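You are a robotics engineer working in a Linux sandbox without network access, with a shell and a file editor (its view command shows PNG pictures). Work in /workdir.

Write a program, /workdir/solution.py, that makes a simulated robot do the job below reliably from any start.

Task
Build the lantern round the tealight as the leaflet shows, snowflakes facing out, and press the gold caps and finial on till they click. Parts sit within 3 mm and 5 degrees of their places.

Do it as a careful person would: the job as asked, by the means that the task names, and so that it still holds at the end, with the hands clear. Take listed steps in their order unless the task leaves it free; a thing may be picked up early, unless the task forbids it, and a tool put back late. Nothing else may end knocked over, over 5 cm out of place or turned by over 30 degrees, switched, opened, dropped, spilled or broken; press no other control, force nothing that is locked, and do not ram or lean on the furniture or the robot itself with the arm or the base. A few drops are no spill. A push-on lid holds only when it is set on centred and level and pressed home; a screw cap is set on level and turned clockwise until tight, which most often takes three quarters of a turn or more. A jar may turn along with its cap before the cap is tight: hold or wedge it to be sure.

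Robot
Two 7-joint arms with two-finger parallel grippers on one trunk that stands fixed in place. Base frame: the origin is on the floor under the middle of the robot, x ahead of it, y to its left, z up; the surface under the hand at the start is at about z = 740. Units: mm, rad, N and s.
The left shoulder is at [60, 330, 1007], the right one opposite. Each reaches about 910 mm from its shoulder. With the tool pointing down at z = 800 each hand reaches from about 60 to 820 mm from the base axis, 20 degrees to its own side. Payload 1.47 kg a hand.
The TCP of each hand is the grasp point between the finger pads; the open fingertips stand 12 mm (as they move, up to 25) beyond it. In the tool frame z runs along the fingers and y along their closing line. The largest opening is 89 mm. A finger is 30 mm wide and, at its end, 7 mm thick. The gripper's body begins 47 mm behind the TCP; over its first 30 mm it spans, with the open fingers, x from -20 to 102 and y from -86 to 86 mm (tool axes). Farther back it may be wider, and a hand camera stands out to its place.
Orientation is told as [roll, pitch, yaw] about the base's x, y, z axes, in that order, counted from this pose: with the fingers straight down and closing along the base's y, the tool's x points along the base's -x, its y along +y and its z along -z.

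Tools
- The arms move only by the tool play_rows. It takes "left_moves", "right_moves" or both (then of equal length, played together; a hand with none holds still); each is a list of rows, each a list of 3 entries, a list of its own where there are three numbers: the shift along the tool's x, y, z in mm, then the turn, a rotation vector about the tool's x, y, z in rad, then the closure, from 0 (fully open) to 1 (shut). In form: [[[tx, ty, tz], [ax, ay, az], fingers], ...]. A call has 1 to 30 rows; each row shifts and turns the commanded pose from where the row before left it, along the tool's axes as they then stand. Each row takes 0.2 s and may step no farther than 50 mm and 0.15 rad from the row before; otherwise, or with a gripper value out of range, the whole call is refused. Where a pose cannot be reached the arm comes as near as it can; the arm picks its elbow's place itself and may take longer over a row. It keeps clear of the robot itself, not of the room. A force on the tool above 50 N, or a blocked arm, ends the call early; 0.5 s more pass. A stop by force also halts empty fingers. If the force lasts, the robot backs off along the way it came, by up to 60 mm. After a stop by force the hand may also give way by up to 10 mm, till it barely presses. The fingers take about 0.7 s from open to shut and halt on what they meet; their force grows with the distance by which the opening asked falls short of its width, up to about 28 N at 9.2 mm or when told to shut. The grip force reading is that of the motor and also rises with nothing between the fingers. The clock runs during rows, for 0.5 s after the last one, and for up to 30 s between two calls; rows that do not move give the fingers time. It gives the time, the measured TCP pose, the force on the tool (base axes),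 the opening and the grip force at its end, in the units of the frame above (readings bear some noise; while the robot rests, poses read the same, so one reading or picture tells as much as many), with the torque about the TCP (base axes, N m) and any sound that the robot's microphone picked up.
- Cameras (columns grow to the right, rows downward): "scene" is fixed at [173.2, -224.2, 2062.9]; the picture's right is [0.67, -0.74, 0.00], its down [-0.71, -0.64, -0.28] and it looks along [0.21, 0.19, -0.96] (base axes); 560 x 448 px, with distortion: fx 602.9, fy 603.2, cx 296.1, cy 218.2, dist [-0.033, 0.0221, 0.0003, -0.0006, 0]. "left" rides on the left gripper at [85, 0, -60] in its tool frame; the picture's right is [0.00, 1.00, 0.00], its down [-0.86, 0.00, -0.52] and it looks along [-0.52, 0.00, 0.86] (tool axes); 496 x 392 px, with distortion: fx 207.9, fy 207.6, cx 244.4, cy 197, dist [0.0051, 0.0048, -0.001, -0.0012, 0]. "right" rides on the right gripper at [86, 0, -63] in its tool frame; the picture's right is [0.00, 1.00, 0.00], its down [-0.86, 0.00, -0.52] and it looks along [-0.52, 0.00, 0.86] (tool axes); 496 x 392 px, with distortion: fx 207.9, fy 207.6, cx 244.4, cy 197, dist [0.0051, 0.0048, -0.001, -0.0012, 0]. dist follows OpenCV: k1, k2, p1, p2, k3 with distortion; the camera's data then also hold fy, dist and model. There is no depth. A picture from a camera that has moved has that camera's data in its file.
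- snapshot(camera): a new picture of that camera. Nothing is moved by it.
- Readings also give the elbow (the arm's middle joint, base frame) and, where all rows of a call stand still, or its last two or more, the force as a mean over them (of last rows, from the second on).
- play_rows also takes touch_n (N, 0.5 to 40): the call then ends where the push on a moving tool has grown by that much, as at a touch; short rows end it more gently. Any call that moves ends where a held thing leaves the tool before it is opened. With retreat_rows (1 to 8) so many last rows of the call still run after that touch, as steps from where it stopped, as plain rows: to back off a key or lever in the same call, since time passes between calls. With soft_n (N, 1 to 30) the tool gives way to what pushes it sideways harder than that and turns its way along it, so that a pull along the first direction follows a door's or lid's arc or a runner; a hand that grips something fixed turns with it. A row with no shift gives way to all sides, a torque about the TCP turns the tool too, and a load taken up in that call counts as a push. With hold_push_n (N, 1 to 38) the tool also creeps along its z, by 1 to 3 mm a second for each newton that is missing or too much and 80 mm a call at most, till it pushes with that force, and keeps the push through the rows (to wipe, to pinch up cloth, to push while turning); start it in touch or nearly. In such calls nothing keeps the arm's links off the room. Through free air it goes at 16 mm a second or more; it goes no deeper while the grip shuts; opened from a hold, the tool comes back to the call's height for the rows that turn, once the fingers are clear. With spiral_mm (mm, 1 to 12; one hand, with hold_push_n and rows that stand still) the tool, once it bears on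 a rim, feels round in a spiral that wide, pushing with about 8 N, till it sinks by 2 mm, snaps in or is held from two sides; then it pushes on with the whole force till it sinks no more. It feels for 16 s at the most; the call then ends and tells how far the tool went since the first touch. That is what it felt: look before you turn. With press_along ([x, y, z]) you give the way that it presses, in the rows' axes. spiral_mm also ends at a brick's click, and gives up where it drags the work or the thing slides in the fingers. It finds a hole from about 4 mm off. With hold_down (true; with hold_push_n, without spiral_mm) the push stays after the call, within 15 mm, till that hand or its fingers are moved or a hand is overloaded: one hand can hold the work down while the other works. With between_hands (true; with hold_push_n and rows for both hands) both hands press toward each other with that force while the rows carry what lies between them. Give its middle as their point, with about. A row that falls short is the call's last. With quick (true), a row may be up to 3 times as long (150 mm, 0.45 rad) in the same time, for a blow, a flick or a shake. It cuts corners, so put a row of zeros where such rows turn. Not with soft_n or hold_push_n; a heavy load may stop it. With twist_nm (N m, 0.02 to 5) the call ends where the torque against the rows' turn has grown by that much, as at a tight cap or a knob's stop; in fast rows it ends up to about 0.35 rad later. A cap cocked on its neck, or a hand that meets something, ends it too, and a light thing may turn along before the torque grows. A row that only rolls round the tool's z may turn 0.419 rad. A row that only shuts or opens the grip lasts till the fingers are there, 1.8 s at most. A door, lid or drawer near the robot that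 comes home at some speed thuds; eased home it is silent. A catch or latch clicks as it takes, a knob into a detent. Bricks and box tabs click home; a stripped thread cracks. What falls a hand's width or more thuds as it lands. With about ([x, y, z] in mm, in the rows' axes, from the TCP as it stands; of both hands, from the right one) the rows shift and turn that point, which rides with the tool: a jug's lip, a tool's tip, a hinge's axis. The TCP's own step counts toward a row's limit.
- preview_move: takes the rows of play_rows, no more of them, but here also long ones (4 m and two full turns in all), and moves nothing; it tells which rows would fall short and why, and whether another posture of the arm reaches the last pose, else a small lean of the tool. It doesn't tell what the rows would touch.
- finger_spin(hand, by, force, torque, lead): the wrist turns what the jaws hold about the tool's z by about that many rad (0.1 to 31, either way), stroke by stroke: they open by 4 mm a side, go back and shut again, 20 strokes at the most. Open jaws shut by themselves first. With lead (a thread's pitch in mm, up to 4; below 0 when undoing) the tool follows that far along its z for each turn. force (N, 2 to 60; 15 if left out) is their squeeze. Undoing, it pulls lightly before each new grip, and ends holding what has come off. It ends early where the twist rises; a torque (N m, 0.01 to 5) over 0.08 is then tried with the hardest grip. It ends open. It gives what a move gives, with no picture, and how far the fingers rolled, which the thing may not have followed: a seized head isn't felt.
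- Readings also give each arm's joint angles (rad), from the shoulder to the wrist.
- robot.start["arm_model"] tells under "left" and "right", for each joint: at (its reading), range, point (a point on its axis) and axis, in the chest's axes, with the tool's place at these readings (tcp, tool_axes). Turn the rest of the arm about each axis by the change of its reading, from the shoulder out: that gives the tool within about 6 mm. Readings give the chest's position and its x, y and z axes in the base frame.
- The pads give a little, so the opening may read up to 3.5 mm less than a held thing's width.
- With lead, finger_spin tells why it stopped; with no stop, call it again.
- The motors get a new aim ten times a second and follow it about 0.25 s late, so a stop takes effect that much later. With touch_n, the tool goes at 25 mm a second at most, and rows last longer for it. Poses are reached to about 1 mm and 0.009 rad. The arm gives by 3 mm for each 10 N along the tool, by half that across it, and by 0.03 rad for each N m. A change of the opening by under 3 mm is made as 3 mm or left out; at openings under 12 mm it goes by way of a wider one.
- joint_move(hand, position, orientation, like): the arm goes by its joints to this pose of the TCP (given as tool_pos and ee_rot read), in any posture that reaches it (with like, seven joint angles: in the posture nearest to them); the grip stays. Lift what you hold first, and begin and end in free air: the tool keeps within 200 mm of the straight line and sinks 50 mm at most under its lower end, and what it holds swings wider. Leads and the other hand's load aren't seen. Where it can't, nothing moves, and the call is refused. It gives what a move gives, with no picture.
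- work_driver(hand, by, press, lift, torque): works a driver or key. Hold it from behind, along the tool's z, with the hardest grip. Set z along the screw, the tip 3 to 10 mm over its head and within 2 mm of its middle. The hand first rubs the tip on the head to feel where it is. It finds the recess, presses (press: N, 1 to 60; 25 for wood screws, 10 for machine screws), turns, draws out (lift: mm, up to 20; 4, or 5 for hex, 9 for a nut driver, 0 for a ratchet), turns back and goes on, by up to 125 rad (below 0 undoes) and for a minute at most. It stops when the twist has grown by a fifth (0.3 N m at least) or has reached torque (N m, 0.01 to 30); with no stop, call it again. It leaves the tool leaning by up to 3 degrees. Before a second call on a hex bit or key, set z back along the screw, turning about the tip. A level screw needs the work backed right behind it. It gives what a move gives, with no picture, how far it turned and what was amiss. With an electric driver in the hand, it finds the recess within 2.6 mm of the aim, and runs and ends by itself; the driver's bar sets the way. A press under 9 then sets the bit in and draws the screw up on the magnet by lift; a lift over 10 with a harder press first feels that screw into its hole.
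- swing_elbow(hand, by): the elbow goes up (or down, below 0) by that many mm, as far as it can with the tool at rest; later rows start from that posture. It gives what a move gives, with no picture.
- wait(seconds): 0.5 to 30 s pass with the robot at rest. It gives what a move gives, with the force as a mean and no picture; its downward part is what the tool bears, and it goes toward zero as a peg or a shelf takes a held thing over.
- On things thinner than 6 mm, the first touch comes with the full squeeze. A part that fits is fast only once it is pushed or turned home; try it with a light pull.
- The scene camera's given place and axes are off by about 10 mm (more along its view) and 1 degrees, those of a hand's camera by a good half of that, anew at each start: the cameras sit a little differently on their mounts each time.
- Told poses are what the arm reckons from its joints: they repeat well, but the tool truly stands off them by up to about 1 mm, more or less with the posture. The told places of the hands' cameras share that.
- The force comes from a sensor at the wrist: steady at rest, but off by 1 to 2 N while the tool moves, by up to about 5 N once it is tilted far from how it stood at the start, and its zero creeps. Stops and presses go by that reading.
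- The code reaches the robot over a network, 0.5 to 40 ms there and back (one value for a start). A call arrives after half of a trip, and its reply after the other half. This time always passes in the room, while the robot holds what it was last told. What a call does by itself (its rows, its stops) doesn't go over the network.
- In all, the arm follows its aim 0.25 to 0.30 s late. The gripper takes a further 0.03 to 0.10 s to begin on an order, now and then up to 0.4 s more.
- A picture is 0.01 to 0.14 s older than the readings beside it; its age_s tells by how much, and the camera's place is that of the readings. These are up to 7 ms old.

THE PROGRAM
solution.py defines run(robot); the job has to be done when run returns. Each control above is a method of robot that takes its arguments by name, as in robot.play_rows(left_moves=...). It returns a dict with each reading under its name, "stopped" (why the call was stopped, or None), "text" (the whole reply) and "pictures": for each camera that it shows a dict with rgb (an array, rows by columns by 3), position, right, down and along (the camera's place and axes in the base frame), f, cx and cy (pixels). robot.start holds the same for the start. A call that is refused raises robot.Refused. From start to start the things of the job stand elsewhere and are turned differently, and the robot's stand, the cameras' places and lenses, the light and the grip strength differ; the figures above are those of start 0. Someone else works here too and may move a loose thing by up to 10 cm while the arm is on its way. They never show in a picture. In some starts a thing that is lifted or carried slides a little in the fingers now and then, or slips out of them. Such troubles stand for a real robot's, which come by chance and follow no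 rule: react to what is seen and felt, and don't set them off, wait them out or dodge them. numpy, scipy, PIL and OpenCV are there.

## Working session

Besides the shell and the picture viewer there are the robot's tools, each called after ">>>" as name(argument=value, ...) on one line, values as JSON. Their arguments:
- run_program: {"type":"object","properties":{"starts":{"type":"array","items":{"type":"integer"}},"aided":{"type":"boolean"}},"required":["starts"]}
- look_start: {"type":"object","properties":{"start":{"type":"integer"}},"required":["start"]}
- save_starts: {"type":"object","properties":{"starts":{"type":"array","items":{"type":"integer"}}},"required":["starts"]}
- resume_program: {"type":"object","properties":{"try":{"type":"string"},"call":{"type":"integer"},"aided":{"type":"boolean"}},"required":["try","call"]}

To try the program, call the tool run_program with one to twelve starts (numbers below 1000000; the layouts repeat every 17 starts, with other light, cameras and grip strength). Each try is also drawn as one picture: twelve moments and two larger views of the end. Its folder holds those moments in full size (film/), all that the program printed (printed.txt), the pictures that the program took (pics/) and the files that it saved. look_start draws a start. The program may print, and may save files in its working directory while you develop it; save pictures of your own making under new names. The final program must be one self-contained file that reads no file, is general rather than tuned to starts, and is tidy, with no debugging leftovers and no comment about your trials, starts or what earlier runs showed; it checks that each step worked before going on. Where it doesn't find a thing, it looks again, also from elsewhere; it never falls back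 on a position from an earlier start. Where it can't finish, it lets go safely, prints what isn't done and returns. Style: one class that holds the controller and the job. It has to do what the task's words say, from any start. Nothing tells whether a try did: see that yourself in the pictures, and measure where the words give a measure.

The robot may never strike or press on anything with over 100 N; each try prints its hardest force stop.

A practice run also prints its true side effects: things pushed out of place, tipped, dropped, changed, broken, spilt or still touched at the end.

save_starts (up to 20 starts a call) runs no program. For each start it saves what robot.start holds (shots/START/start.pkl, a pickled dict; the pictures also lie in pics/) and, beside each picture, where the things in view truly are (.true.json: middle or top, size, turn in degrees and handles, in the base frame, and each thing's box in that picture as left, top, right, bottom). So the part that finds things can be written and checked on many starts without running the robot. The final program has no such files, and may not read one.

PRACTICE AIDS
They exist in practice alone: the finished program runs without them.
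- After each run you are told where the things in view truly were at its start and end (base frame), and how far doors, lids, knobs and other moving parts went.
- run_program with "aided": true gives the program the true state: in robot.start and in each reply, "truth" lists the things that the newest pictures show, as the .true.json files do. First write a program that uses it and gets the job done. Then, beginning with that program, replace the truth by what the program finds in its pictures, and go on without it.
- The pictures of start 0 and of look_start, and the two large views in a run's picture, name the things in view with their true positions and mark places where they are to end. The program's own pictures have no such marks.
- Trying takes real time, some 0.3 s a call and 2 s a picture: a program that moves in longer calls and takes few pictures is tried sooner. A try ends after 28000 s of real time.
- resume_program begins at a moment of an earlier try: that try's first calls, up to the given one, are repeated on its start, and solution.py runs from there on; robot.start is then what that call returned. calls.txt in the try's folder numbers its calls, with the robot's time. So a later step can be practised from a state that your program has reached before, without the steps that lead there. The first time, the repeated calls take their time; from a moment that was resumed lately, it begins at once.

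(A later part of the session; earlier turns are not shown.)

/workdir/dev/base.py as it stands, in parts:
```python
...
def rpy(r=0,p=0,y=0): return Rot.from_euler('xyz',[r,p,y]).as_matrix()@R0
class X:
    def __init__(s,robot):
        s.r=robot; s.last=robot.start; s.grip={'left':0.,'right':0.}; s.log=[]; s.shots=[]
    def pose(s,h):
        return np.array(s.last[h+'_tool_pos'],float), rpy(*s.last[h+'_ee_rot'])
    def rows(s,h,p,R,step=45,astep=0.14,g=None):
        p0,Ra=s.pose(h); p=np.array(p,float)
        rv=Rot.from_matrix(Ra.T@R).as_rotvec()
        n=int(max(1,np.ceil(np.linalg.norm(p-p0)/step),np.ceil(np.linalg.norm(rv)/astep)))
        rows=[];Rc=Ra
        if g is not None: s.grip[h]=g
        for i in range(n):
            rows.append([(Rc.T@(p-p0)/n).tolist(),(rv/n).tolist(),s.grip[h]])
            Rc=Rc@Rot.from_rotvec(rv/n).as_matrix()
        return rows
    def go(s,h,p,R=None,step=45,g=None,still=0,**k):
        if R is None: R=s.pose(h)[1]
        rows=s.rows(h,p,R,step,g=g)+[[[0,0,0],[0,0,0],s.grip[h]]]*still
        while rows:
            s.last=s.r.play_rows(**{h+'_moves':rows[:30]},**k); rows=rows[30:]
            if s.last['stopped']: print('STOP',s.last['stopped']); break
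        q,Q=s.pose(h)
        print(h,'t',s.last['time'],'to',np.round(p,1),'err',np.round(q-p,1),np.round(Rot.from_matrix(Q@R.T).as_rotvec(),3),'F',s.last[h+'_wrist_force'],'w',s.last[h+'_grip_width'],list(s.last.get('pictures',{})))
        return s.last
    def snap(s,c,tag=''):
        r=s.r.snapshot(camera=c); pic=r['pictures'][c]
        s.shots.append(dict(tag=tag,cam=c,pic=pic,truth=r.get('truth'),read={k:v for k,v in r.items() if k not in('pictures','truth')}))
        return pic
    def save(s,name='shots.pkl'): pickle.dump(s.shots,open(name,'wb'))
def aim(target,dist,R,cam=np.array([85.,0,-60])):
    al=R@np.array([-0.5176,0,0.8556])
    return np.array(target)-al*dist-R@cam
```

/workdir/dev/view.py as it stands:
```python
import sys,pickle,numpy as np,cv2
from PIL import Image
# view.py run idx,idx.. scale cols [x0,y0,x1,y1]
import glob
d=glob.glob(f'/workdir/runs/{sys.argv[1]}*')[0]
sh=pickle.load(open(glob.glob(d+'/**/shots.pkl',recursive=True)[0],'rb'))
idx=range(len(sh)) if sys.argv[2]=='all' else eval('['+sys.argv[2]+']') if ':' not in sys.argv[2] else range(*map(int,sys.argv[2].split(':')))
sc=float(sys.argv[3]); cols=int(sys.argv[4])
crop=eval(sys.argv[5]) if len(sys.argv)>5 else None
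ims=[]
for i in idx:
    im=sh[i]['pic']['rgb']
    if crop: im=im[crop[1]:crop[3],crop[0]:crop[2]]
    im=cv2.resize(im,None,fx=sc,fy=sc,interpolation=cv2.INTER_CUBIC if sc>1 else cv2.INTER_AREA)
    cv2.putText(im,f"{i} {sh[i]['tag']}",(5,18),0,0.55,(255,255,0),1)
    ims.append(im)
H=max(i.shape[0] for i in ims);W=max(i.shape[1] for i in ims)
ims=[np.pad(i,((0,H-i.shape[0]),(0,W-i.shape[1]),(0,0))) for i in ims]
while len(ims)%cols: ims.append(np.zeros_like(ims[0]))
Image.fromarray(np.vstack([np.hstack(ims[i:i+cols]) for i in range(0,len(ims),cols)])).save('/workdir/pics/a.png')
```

View /workdir/pics/b.png

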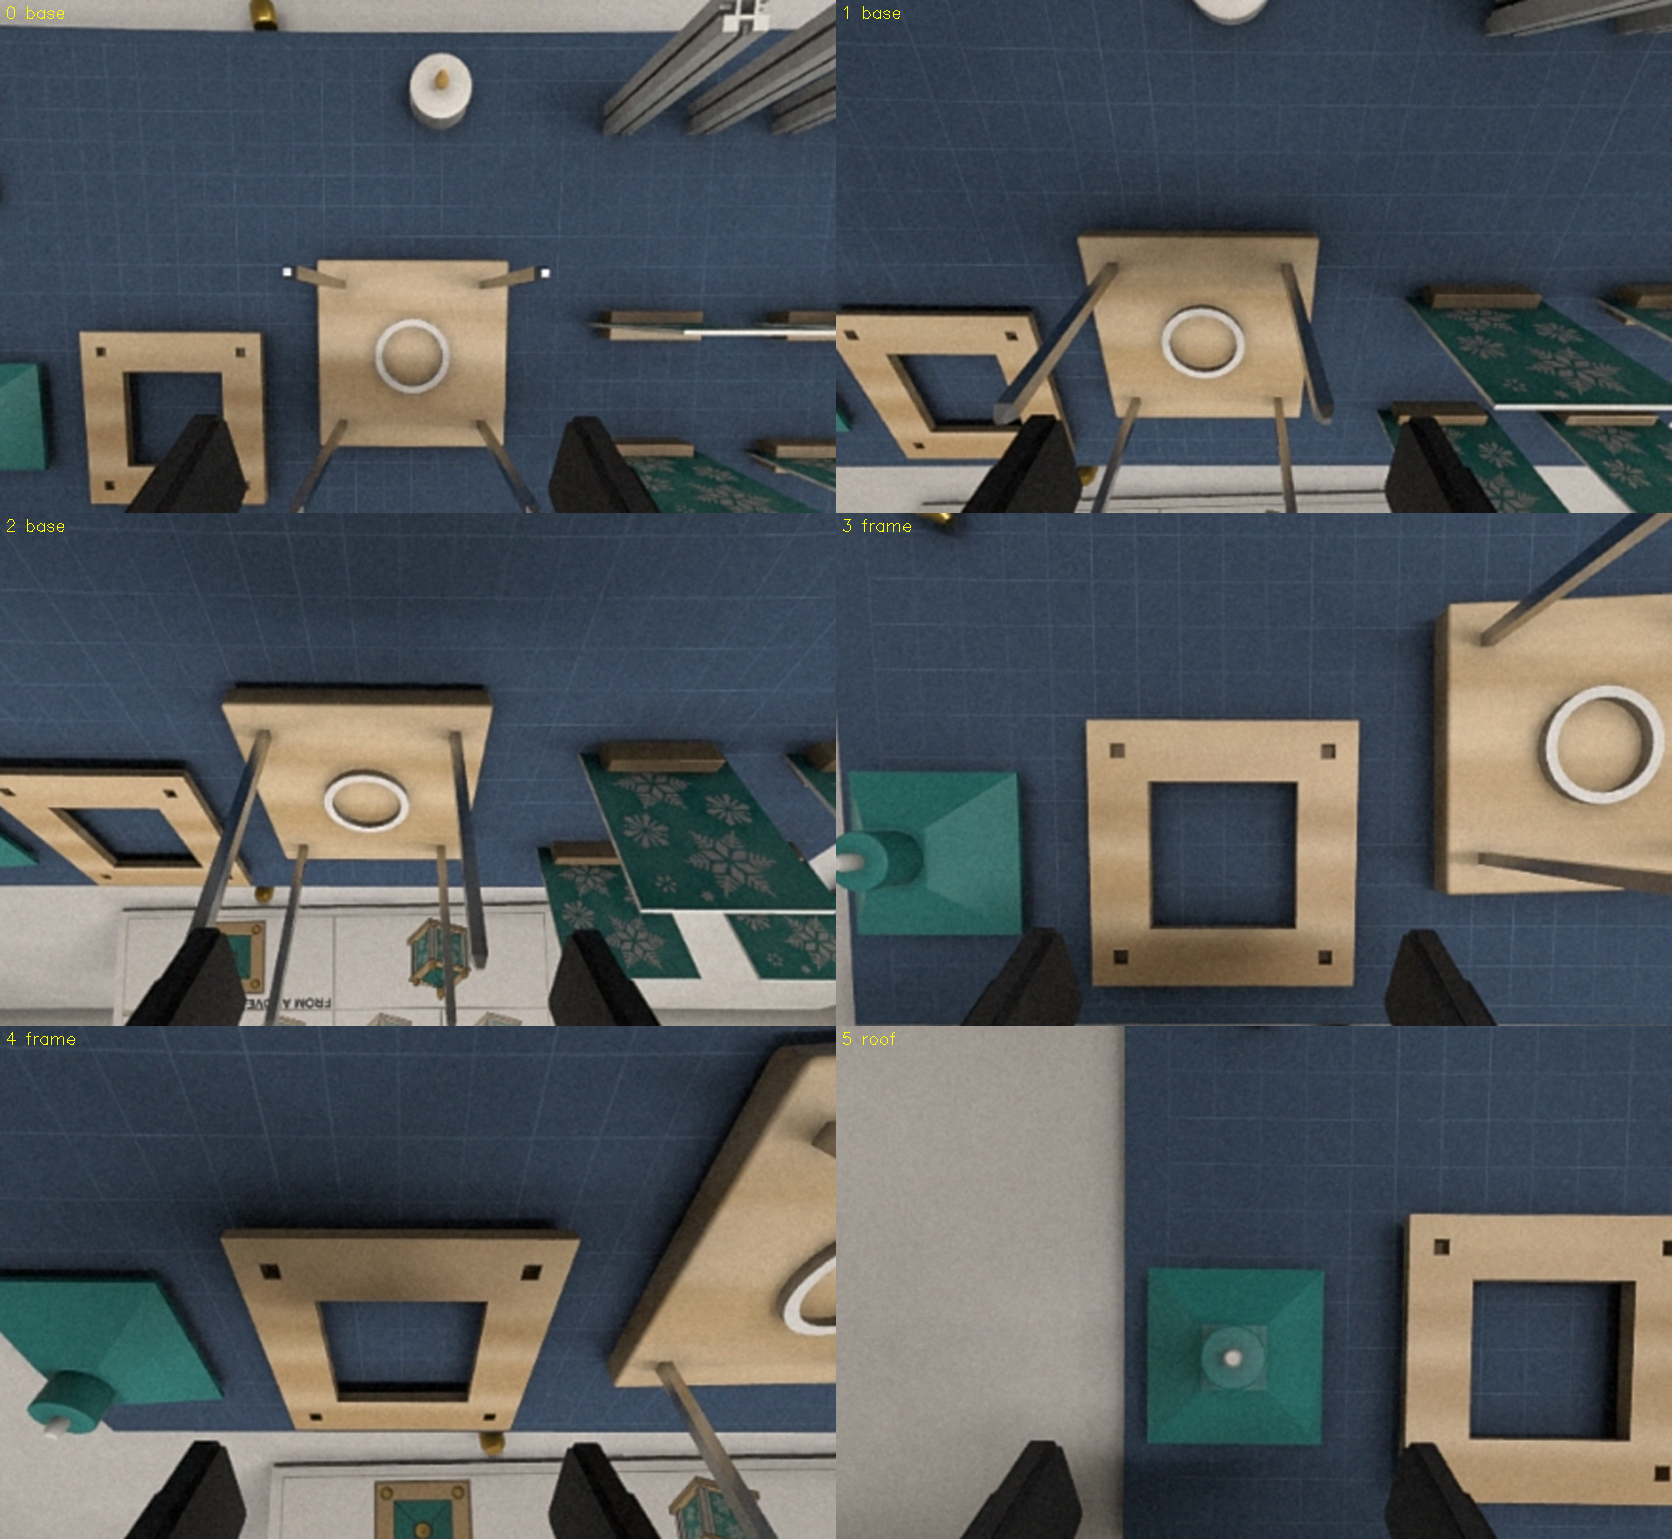

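View /workdir/pics/c.png

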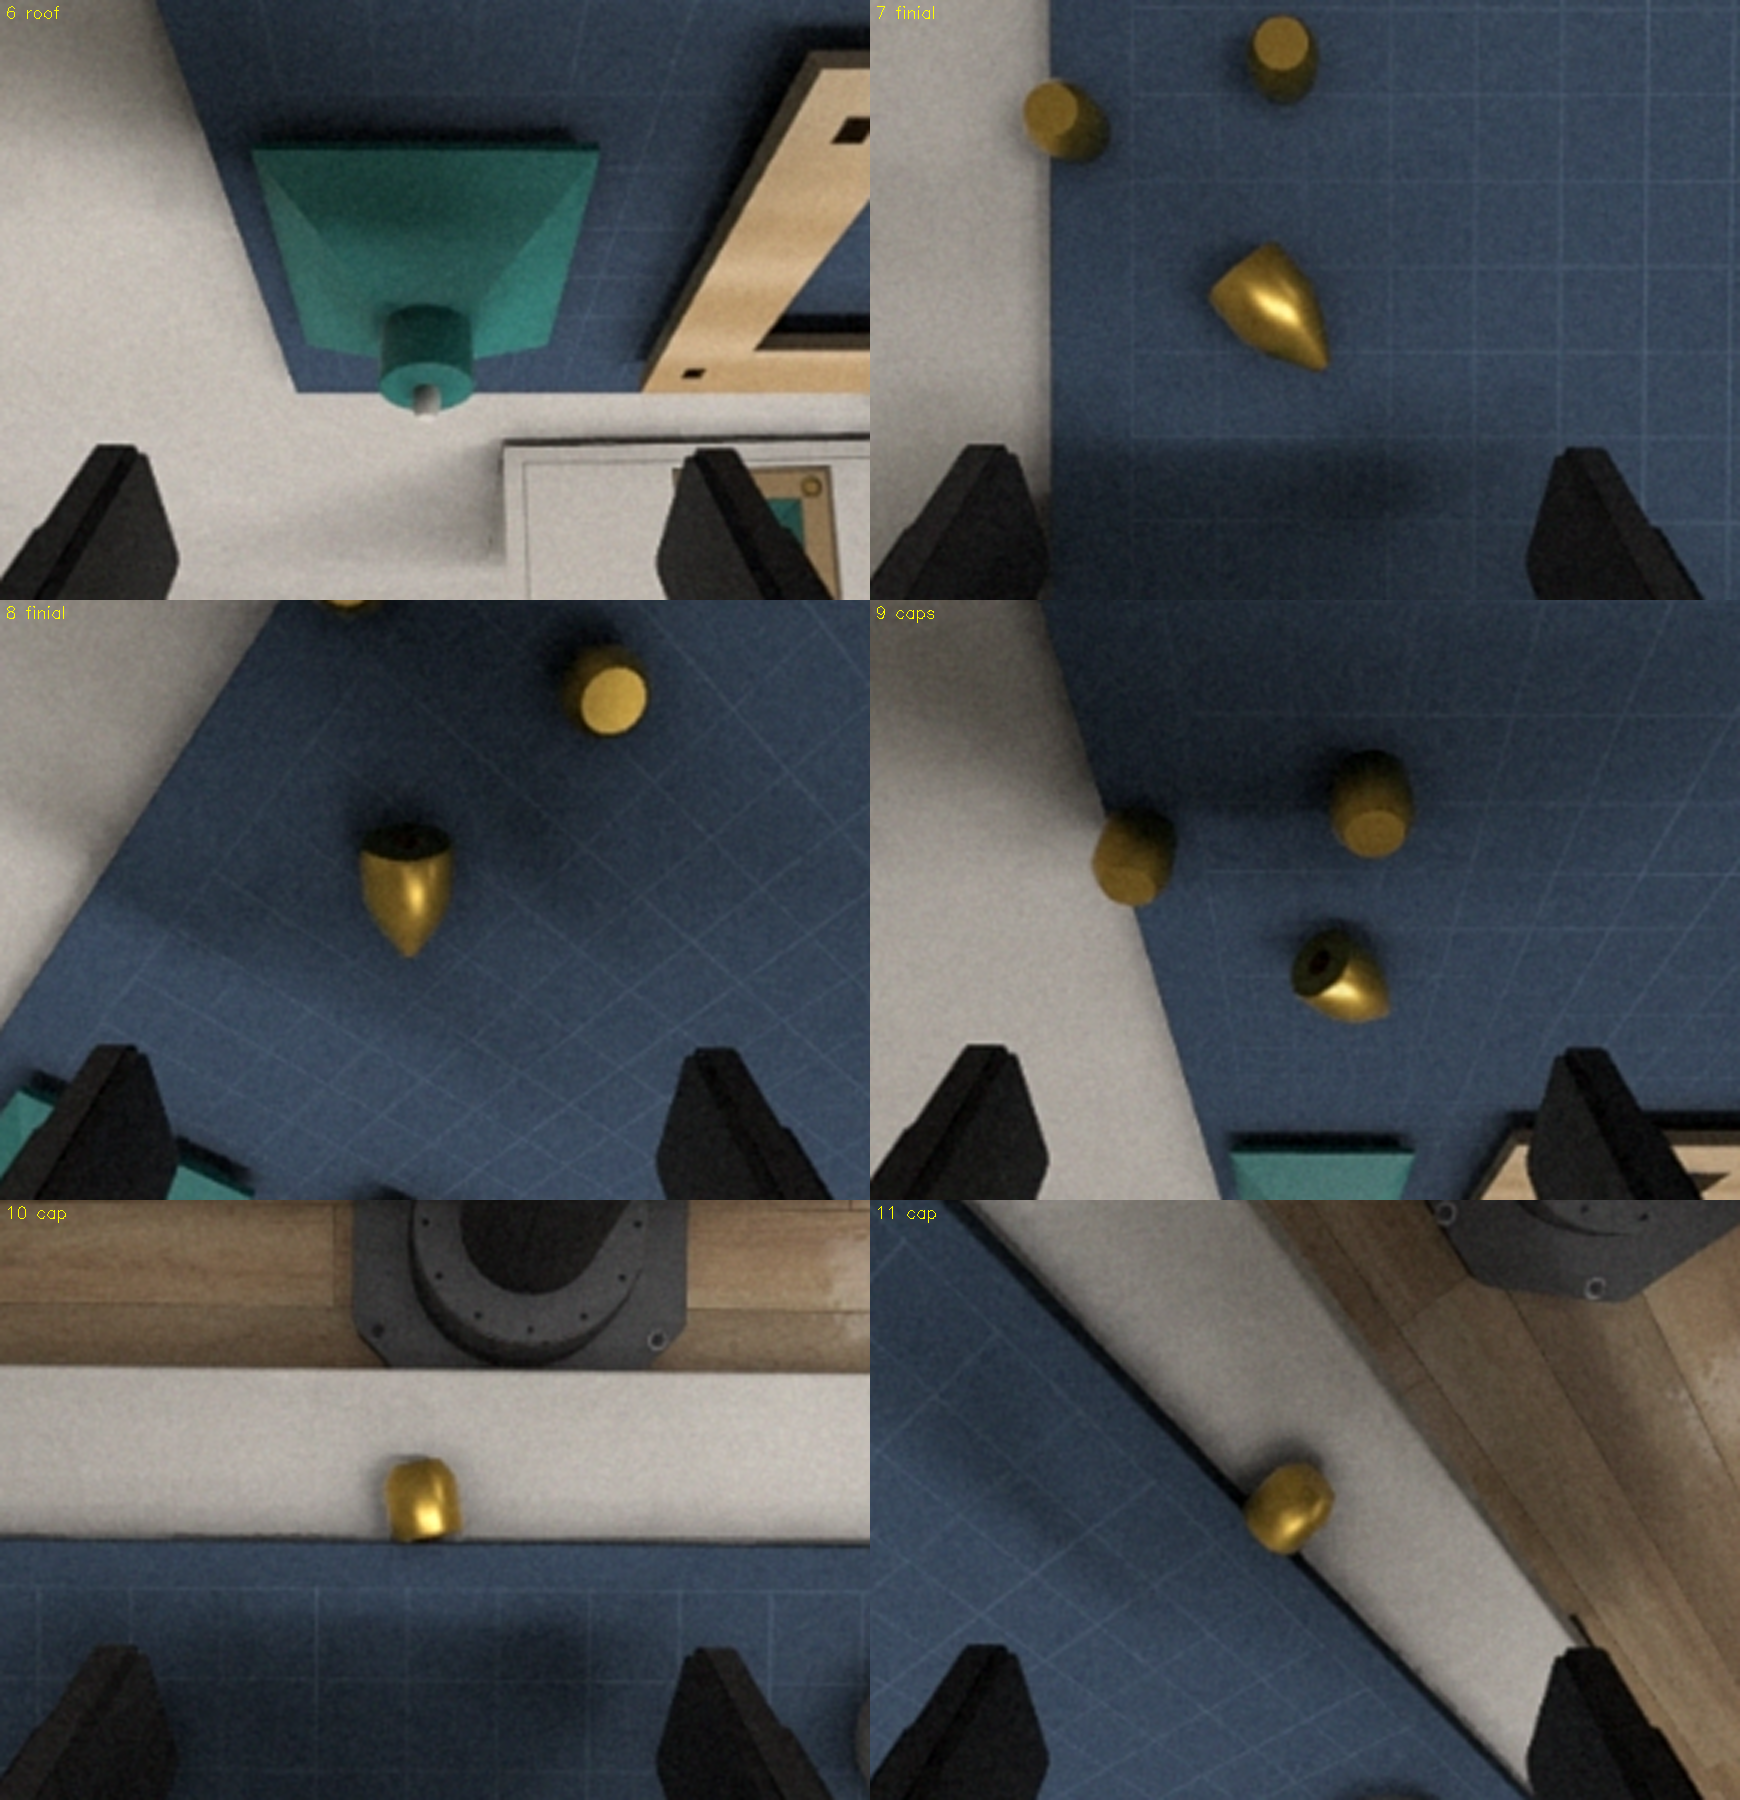

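View /workdir/pics/a.png

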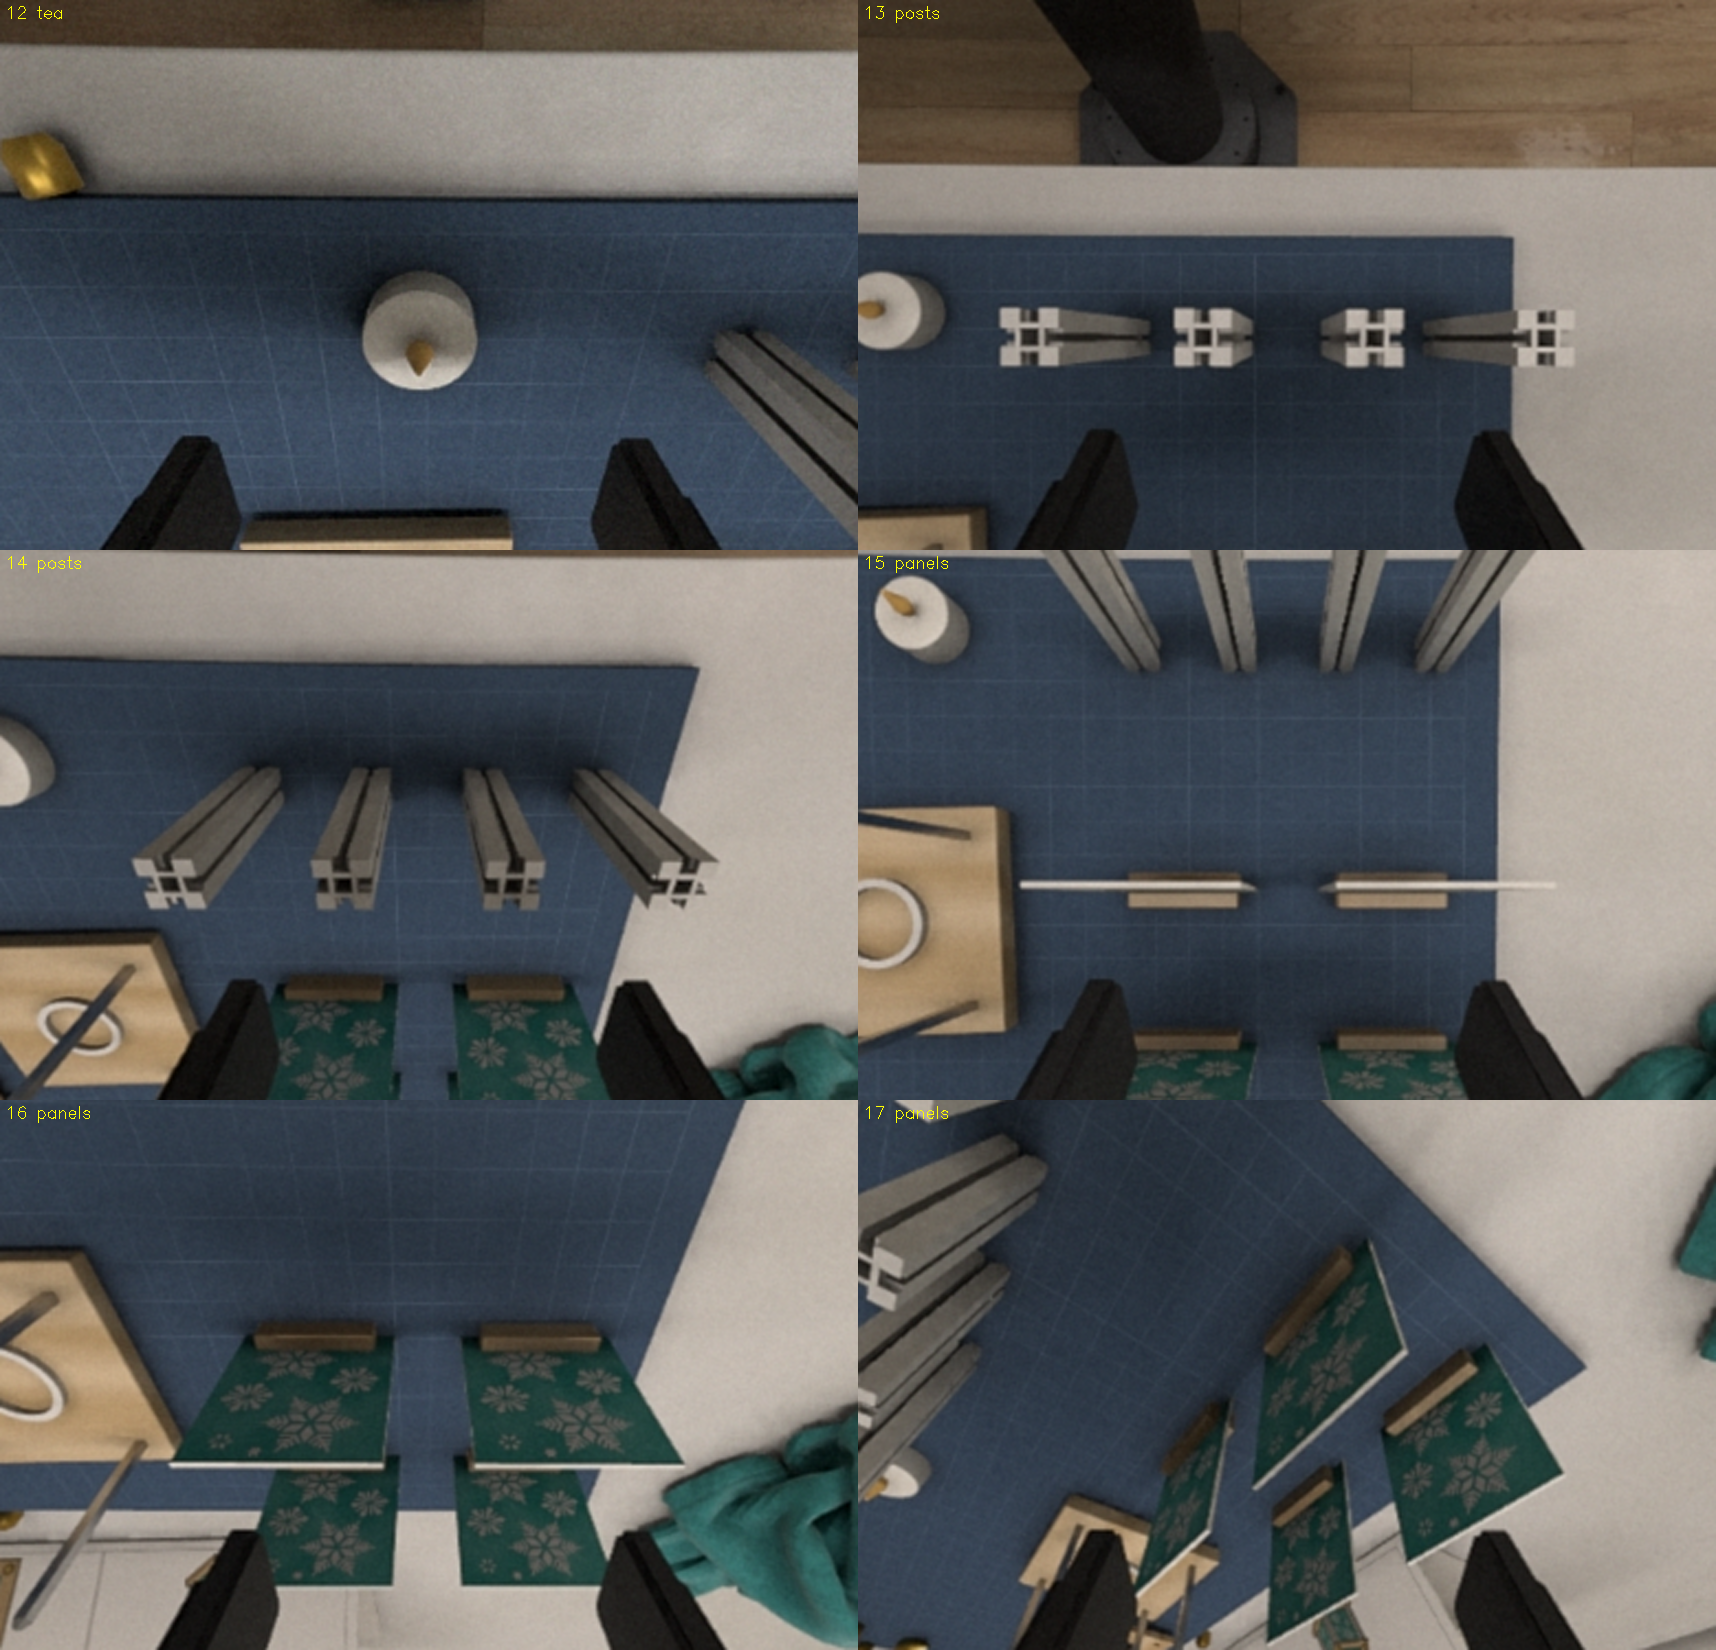

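```bash
cd /workdir; cat > dev/t1.py <<'E'
import pickle,numpy as np
from base import *
np.set_printoptions(precision=3,suppress=True,linewidth=200)
for i in range(17):
    s=pickle.load(open(f'/workdir/shots/{i}/start.pkl','rb'))
    for h in ('left','right'):
        p=s['pictures'][h]; R=rpy(*s[h+'_ee_rot']); t=np.array(s[h+'_tool_pos'])
        print(i,h[0],R.T@(p['position']-t),R.T@p['along'],R.T@p['right'],p['f'],p['fy'],p['cx'],p['cy'],p['dist'],p['model'],p['rgb'].shape[:2],s[h+'_ee_rot'],s[h+'_joint angles'][6])
E
cd dev; python3 t1.py
```

```text
0 l [ 85.      0.085 -60.4  ] [-0.518  0.     0.856] [ 0.  1. -0.] 207.9 207.6 244.4 197.0 [ 0.005  0.005 -0.001 -0.001  0.   ] radial (392, 496) [0.0, 0.0, 0.001] -2.688
0 r [ 85.9  -0.3 -64.7] [-0.518  0.001  0.856] [ 0.001  1.    -0.001] 207.9 207.6 244.4 197.0 [ 0.005  0.005 -0.001 -0.001  0.   ] radial (392, 496) [0.0, 0.0, 0.0] -2.435
1 l [ 86.175  -0.5   -63.474] [-0.517  0.     0.856] [0.001 1.    0.   ] 207.9 207.6 244.4 197.0 [ 0.005  0.005 -0.001 -0.001  0.   ] radial (392, 496) [0.002, -0.002, 0.002] -2.618
1 r [ 86.17    0.2   -65.172] [-0.517  0.001  0.856] [0.002 1.    0.   ] 207.9 207.6 244.4 197.0 [ 0.005  0.005 -0.001 -0.001  0.   ] radial (392, 496) [0.0, -0.002, 0.0] -2.433
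2 l [ 85.8  -0.2 -63.4] [-0.517  0.002  0.856] [ 0.001  1.    -0.001] 207.9 207.6 244.4 197.0 [ 0.005  0.005 -0.001 -0.001  0.   ] radial (392, 496) [0.0, 0.0, 0.0] -2.421
2 r [ 86.4  -0.1 -65.4] [-0.517  0.001  0.856] [ 0.001  1.    -0.   ] 207.9 207.6 244.4 197.0 [ 0.005  0.005 -0.001 -0.001  0.   ] radial (392, 496) [0.0, 0.0, 0.0] -2.431
3 l [ 86.8    -0.127 -63.6  ] [-0.517  0.     0.856] [0.002 1.    0.   ] 207.9 207.6 244.4 197.0 [ 0.005  0.005 -0.001 -0.001  0.   ] radial (392, 496) [-0.002, 0.0, 0.0] -2.459
3 r [ 86.071  -0.057 -64.572] [-0.517  0.     0.856] [ 0.  1. -0.] 207.9 207.6 244.4 197.0 [ 0.005  0.005 -0.001 -0.001  0.   ] radial (392, 496) [-0.002, -0.002, 0.002] -2.426
4 l [ 86.6   0.  -63.4] [-0.516  0.002  0.856] [ 0.     1.    -0.002] 207.9 207.6 244.4 197.0 [ 0.005  0.005 -0.001 -0.001  0.   ] radial (392, 496) [0.0, 0.0, 0.0] -2.627
4 r [ 83.178   0.    -60.866] [-0.516  0.002  0.856] [-0.     1.    -0.003] 207.9 207.6 244.4 197.0 [ 0.005  0.005 -0.001 -0.001  0.   ] radial (392, 496) [0.0, -0.002, 0.0] 2.662
5 l [ 86.3   0.1 -63.4] [-0.517 -0.001  0.856] [-0.     1.     0.001] 207.9 207.6 244.4 197.0 [ 0.005  0.005 -0.001 -0.001  0.   ] radial (392, 496) [0.0, 0.0, 0.0] -2.473
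5 r [ 86.2   0.  -65. ] [-0.516 -0.     0.856] [-0.  1.  0.] 207.9 207.6 244.4 197.0 [ 0.005  0.005 -0.001 -0.001  0.   ] radial (392, 496) [0.0, 0.0, 0.0] -2.419
6 l [ 86.1   0.2 -63.1] [-0.518 -0.002  0.856] [0.    1.    0.002] 207.9 207.6 244.4 197.0 [ 0.005  0.005 -0.001 -0.001  0.   ] radial (392, 496) [0.0, 0.0, 0.0] -2.416
6 r [ 86.5    -0.413 -64.9  ] [-0.517 -0.001  0.856] [0.001 1.    0.001] 207.9 207.6 244.4 197.0 [ 0.005  0.005 -0.001 -0.001  0.   ] radial (392, 496) [0.0, 0.0, 0.001] -2.433
7 l [ 86.329  -0.541 -63.427] [-0.518  0.001  0.855] [-0.001  1.    -0.002] 207.9 207.6 244.4 197.0 [ 0.005  0.005 -0.001 -0.001  0.   ] radial (392, 496) [0.0, 0.002, 0.003] -2.414
7 r [ 86.1  -0.2 -64.7] [-0.518  0.     0.855] [ 0.  1. -0.] 207.9 207.6 244.4 197.0 [ 0.005  0.005 -0.001 -0.001  0.   ] radial (392, 496) [0.0, 0.0, 0.0] -2.428
8 l [ 85.529  -0.544 -63.529] [-0.517  0.     0.856] [0.001 1.    0.001] 207.9 207.6 244.4 197.0 [ 0.005  0.005 -0.001 -0.001  0.   ] radial (392, 496) [0.0, 0.002, 0.003] -2.417
8 r [ 86.168   0.304 -65.772] [-0.515 -0.002  0.857] [-0.     1.     0.002] 207.9 207.6 244.4 197.0 [ 0.005  0.005 -0.001 -0.001  0.   ] radial (392, 496) [0.002, -0.002, 0.002] -2.429
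9 l [ 85.89    0.229 -63.243] [-0.517 -0.     0.856] [-0.  1.  0.] 207.9 207.6 244.4 197.0 [ 0.005  0.005 -0.001 -0.001  0.   ] radial (392, 496) [0.0, 0.003, 0.005] -2.473
9 r [ 86.6     0.073 -64.8  ] [-0.517 -0.     0.856] [-0.001  1.    -0.001] 207.9 207.6 244.4 197.0 [ 0.005  0.005 -0.001 -0.001  0.   ] radial (392, 496) [0.0, 0.0, 0.002] -2.808
10 l [ 85.999   0.372 -63.5  ] [-0.516  0.     0.857] [-0.     1.    -0.001] 207.9 207.6 244.4 197.0 [ 0.005  0.005 -0.001 -0.001  0.   ] radial (392, 496) [0.0, 0.0, 0.002] -2.697
10 r [ 86.369   0.    -65.373] [-0.516  0.001  0.857] [ 0.001  1.    -0.   ] 207.9 207.6 244.4 197.0 [ 0.005  0.005 -0.001 -0.001  0.   ] radial (392, 496) [0.0, -0.002, 0.0] -2.442
11 l [ 86.399   0.573 -63.3  ] [-0.517  0.002  0.856] [-0.001  1.    -0.003] 207.9 207.6 244.4 197.0 [ 0.005  0.005 -0.001 -0.001  0.   ] radial (392, 496) [0.0, 0.0, 0.002] -2.63
11 r [ 86.4  -0.3 -65.4] [-0.517  0.002  0.856] [ 0.     1.    -0.002] 207.9 207.6 244.4 197.0 [ 0.005  0.005 -0.001 -0.001  0.   ] radial (392, 496) [0.0, 0.0, 0.0] -2.426
12 l [ 85.6  -0.1 -63.4] [-0.517  0.001  0.856] [ 0.002  1.    -0.   ] 207.9 207.6 244.4 197.0 [ 0.005  0.005 -0.001 -0.001  0.   ] radial (392, 496) [0.0, 0.0, 0.0] -2.688
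12 r [ 86.4     0.035 -65.1  ] [-0.518  0.     0.855] [0.001 1.    0.   ] 207.9 207.6 244.4 197.0 [ 0.005  0.005 -0.001 -0.001  0.   ] radial (392, 496) [-0.001, 0.0, 0.0] -2.435
13 l [ 85.973   0.273 -63.573] [-0.517 -0.001  0.856] [-0.001  1.     0.   ] 207.9 207.6 244.4 197.0 [ 0.005  0.005 -0.001 -0.001  0.   ] radial (392, 496) [-0.002, -0.002, 0.0] -2.627
13 r [ 86.3   0.1 -64.8] [-0.518 -0.002  0.855] [-0.001  1.     0.002] 207.9 207.6 244.4 197.0 [ 0.005  0.005 -0.001 -0.001  0.   ] radial (392, 496) [0.0, 0.0, 0.0] 2.78
14 l [ 86.6    -0.113 -63.3  ] [-0.517  0.     0.856] [ 0.  1. -0.] 207.9 207.6 244.4 197.0 [ 0.005  0.005 -0.001 -0.001  0.   ] radial (392, 496) [0.0, 0.0, 0.001] -2.419
14 r [ 86.071   0.028 -64.672] [-0.517  0.001  0.856] [ 0.001  1.    -0.001] 207.9 207.6 244.4 197.0 [ 0.005  0.005 -0.001 -0.001  0.   ] radial (392, 496) [0.0, -0.002, -0.002] -2.435
15 l [ 86.2   0.1 -63.2] [-0.516 -0.001  0.856] [-0.     1.     0.001] 207.9 207.6 244.4 197.0 [ 0.005  0.005 -0.001 -0.001  0.   ] radial (392, 496) [0.0, 0.0, 0.0] -2.524
15 r [ 86.271  -0.035 -64.773] [-0.515  0.     0.857] [ 0.  1. -0.] 207.9 207.6 244.4 197.0 [ 0.005  0.005 -0.001 -0.001  0.   ] radial (392, 496) [0.001, -0.002, 0.0] -2.847
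16 l [ 85.9     0.045 -63.6  ] [-0.516  0.001  0.856] [ 0.001  1.    -0.   ] 207.9 207.6 244.4 197.0 [ 0.005  0.005 -0.001 -0.001  0.   ] radial (392, 496) [-0.002, 0.0, 0.002] -2.758
16 r [ 86.5  -0.3 -65.3] [-0.518  0.     0.856] [0.001 1.    0.   ] 207.9 207.6 244.4 197.0 [ 0.005  0.005 -0.001 -0.001  0.   ] radial (392, 496) [0.0, 0.0, 0.0] -2.616
```

```bash
cd /workdir; python3 -c "
from PIL import Image
a=Image.open('pics/m_right0.png'); print(a.size)
"
```

```text
(1488, 1176)
```

View /workdir/pics/m_right0.png

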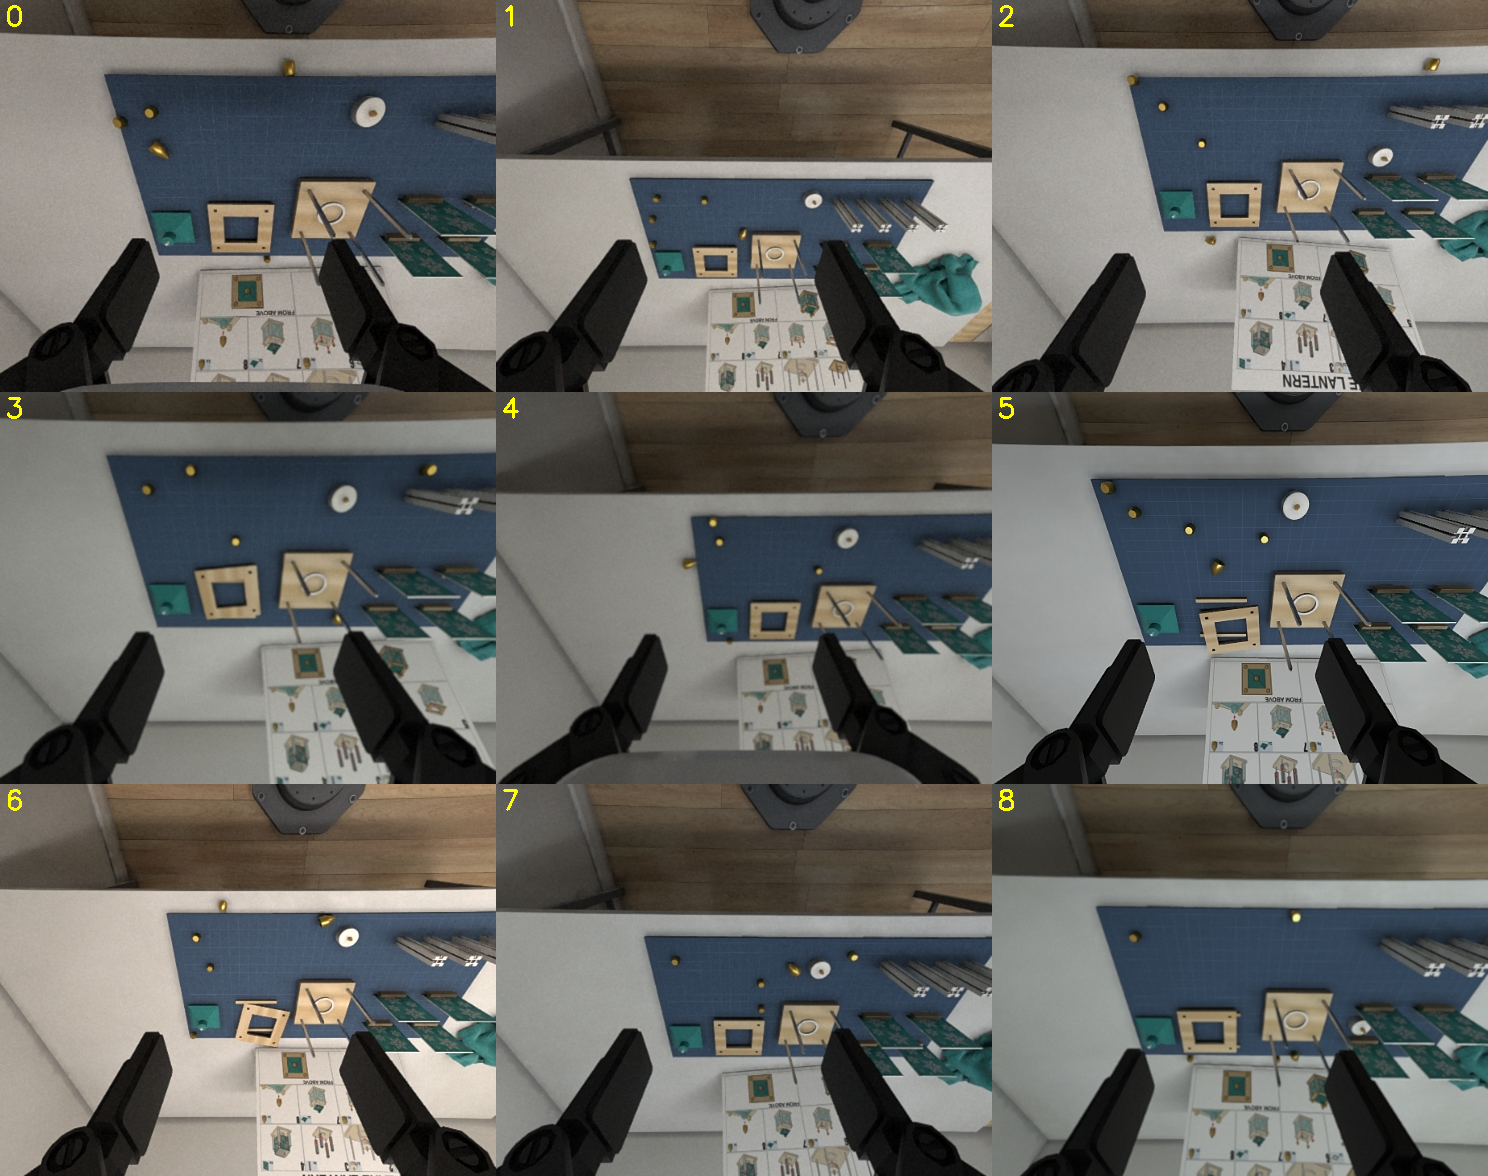

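```bash
cd /workdir/dev; cat > t2.py <<'E'
import pickle,numpy as np
from base import *
np.set_printoptions(precision=4,suppress=True,linewidth=200)
for s in pickle.load(open('/workdir/runs/003_start0/shots.pkl','rb')):
    h=s['cam'];p=s['pic'];r=s['read']
    if h+'_ee_rot' not in r: print(r); break
    R=rpy(*r[h+'_ee_rot']); t=np.array(r[h+'_tool_pos'])
    print(h[0],R.T@(p['position']-t),R.T@p['along'],R.T@p['right'],p['age_s'])
E
python3 t2.py; cat ../runs/003_start0/pics/003_right.json
```

```text
{'stopped': None, 'text': 'taken', 'taken': ''}
{"position": [523.0, -24.8, 1023.0], "right": [0.0011, 1.0, -0.0035], "down": [0.9966, -0.0008, 0.0825], "along": [0.0825, -0.0036, -0.9966], "f": 207.9, "cx": 244.4, "cy": 197.0, "fy": 207.6, "dist": [0.0051, 0.0048, -0.001, -0.0012, 0], "model": "radial", "age_s": 0.077}
```

```bash
cd /workdir; python3 - <<'E'
s=open('dev/base.py').read()
s=s.replace("read={k:v for k,v in r.items() if k not in('pictures','truth')}","read={k:v for k,v in s.last.items() if k not in('pictures','truth')}")
s=s.replace("        print(h,'t',s.last['time'],'to',np.round(p,1),'err',np.round(q-p,1),np.round(Rot.from_matrix(Q@R.T).as_rotvec(),3),'F',s.last[h+'_wrist_force'],'w',s.last[h+'_grip_width'],list(s.last.get('pictures',{})))",
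"        s.log.append(s.last)\n        if s.verbose or np.linalg.norm(q-p)>3: print(h,'t',s.last['time'],'to',np.round(p,1),'err',np.round(q-p,1),np.round(Rot.from_matrix(Q@R.T).as_rotvec(),3),'F',s.last[h+'_wrist_force'],'w',s.last[h+'_grip_width'])")
s=s.replace("class X:\n","class X:\n    verbose=False\n")
s=s.replace("pickle.dump(s.shots,open(name,'wb'))","pickle.dump(s.shots,open(name,'wb')); pickle.dump([s.r.start['arm_model']]+s.log,open('log.pkl','wb'))")
open('dev/base.py','w').write(s)
E
cat dev/base.py > solution.py; cat >> solution.py <<'E'
def run(robot):
    x=X(robot); t0=time.time()
    def look(h,t,d,R,tag):
        p=aim(t,d,R)
        x.go(h,p,R,still=2); x.snap(h,tag)
    x.go('left',[330,400,1082])
    for h,sg in (('right',-1),('left',1)):
        for yaw,pitch,d in ((0,0,260),(0,0.25,260),(0,-0.35,240),(0.8,0,250),(1.57,0,250),(2.3,0,250),(3.1,0,250),(3.1,0.4,260),(3.9,0.3,260)):
            look(h,[555,0,770],d,rpy(0,pitch,sg*yaw),'base')
        x.go(h,[450,sg*100,1000],rpy(0,0,sg*3.1))
        if h=='right':
            look(h,[509,-46,880],100,rpy(0,0.5,sg*3.14),'rod')
            look(h,[601,-46,880],100,rpy(0,0.5,sg*3.14),'rod')
            x.go(h,[450,sg*100,1000],rpy(0,0,sg*1.57))
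            x.go(h,[450,sg*100,1000],rpy(0,0,0))
            look(h,[509,-46,875],105,rpy(0,-0.5,0),'rod')
            x.go(h,[450,-180,1000],rpy(0,0,0))
            look(h,[605,-180,760],170,rpy(0,0.3,0),'frame')
            look(h,[605,-180,760],170,rpy(0,-0.5,0),'frame')
            look(h,[605,-310,775],140,rpy(0,-0.5,0),'roof')
            look(h,[605,-310,775],140,rpy(0,0.4,0),'roof')
            look(h,[440,-310,760],130,rpy(0,-0.4,0),'caps')
            look(h,[420,-310,760],130,rpy(0,0.5,0),'caps')
            x.go(h,[400,-100,900],rpy(0,0,0))
            look(h,[392,-3,765],140,rpy(0,-0.4,0),'tea')
            x.go(h,[330,-400,1082],rpy(0,0,0))
        else:
            look(h,[405,170,848],110,rpy(0,0.5,sg*3.14),'post')
            look(h,[405,225,848],110,rpy(0,0.5,sg*3.14),'post')
            look(h,[539,140,848],125,rpy(0,0.5,sg*3.14),'panel')
            look(h,[539,200,820],200,rpy(0,0.,sg*3.14),'panel')
            x.go(h,[450,200,1000],rpy(0,0,sg*1.57))
            x.go(h,[450,200,1000],rpy(0,0,0))
            look(h,[539,200,800],200,rpy(0,-0.2,0),'panel')
    x.save()
    print('real',time.time()-t0,x.last['time'])
E
```

```text
(no output)
```

>>> run_program(starts=[0])

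```text
start 0: the program ran to its end; ended at 92 s after 76 calls; force stops 0; side effects: none; picture: runs/004_start0/film.png
truly, at the start (base frame, mm): battery tealight middle [392.0, -3.0, 765.0], turned -79.0 degrees; grooved post middle [405.0, 280.0, 798.0], turned -90.0 degrees; snowflake panel middle [539.0, 255.0, 798.0], turned -90.0 degrees; grooved post middle [405.0, 225.0, 798.0], turned -90.0 degrees; snowflake panel middle [539.0, 140.0, 798.0], turned -90.0 degrees; grooved post middle [405.0, 170.0, 798.0], turned -90.0 degrees; snowflake panel middle [629.0, 255.0, 798.0], turned -90.0 degrees; grooved post middle [405.0, 115.0, 798.0], turned -90.0 degrees; snowflake panel middle [629.0, 140.0, 798.0], turned -90.0 degrees; crown frame middle [605.0, -180.0, 759.0], turned -90.0 degrees; lantern roof middle [605.0, -310.0, 774.0], turned -90.0 degrees; corner cap middle [409.0, -353.0, 756.0], turned 128.0 degrees; corner cap middle [698.0, -123.0, 748.0], turned -25.0 degrees; corner cap middle [341.0, -117.0, 748.0], turned -80.0 degrees; corner cap middle [395.0, -305.0, 756.0], turned -90.0 degrees; pointed finial middle [451.0, -303.0, 758.0], turned 38.0 degrees
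truly, at the end (base frame, mm): battery tealight middle [392.0, -3.0, 765.0], turned -79.0 degrees; grooved post middle [405.0, 280.0, 798.0], turned -90.0 degrees; snowflake panel middle [539.0, 255.0, 798.0], turned -90.0 degrees; grooved post middle [405.0, 225.0, 798.0], turned -90.0 degrees; snowflake panel middle [539.0, 140.0, 798.0], turned -90.0 degrees; grooved post middle [405.0, 170.0, 798.0], turned -90.0 degrees; snowflake panel middle [629.0, 255.0, 798.0], turned -90.0 degrees; grooved post middle [405.0, 115.0, 798.0], turned -90.0 degrees; snowflake panel middle [629.0, 140.0, 798.0], turned -90.0 degrees; crown frame middle [605.0, -180.0, 759.0], turned -90.0 degrees; lantern roof middle [605.0, -310.0, 774.0], turned -90.0 degrees; corner cap middle [409.0, -353.0, 756.0], turned 128.0 degrees; corner cap middle [698.0, -123.0, 748.0], turned -25.0 degrees; corner cap middle [341.0, -117.0, 748.0], turned -80.0 degrees; corner cap middle [395.0, -305.0, 756.0], turned -90.0 degrees; pointed finial middle [451.0, -303.0, 758.0], turned 38.0 degrees
real 81.71669435501099 91.6
```

```bash
cd /workdir; cat > dev/crop.py <<'E'
import sys,pickle,numpy as np,cv2,glob
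from PIL import Image
# crop.py run cols scale half  i[:x:y] ...
d=glob.glob(f'/workdir/runs/{sys.argv[1]}*')[0]
sh=pickle.load(open(d+'/shots.pkl','rb'))
cols=int(sys.argv[2]); sc=float(sys.argv[3]); hf=int(sys.argv[4]); ims=[]
for a in sys.argv[5:]:
    v=list(map(int,a.split(':')))+[244,197]
    i,x,y=v[:3]
    im=np.pad(sh[i]['pic']['rgb'],((hf,hf),(hf,hf),(0,0)))[y:y+2*hf,x:x+2*hf]
    im=(255*(im/255.)**0.75).astype(np.uint8)
    im=cv2.resize(im,None,fx=sc,fy=sc,interpolation=cv2.INTER_CUBIC)
    cv2.putText(im,f"{i} {sh[i]['tag']}",(5,18),0,0.55,(255,255,0),1); ims.append(im)
while len(ims)%cols: ims.append(np.zeros_like(ims[0]))
Image.fromarray(np.vstack([np.hstack(ims[i:i+cols]) for i in range(0,len(ims),cols)])).save('/workdir/pics/a.png')
E
python3 dev/view.py 004 all 0.5 7; cp pics/a.png pics/b.png; python3 dev/crop.py 004 4 6 34 9 10 11 14 15 16 18 28 29 30 17 13
```

```text
(no output)
```

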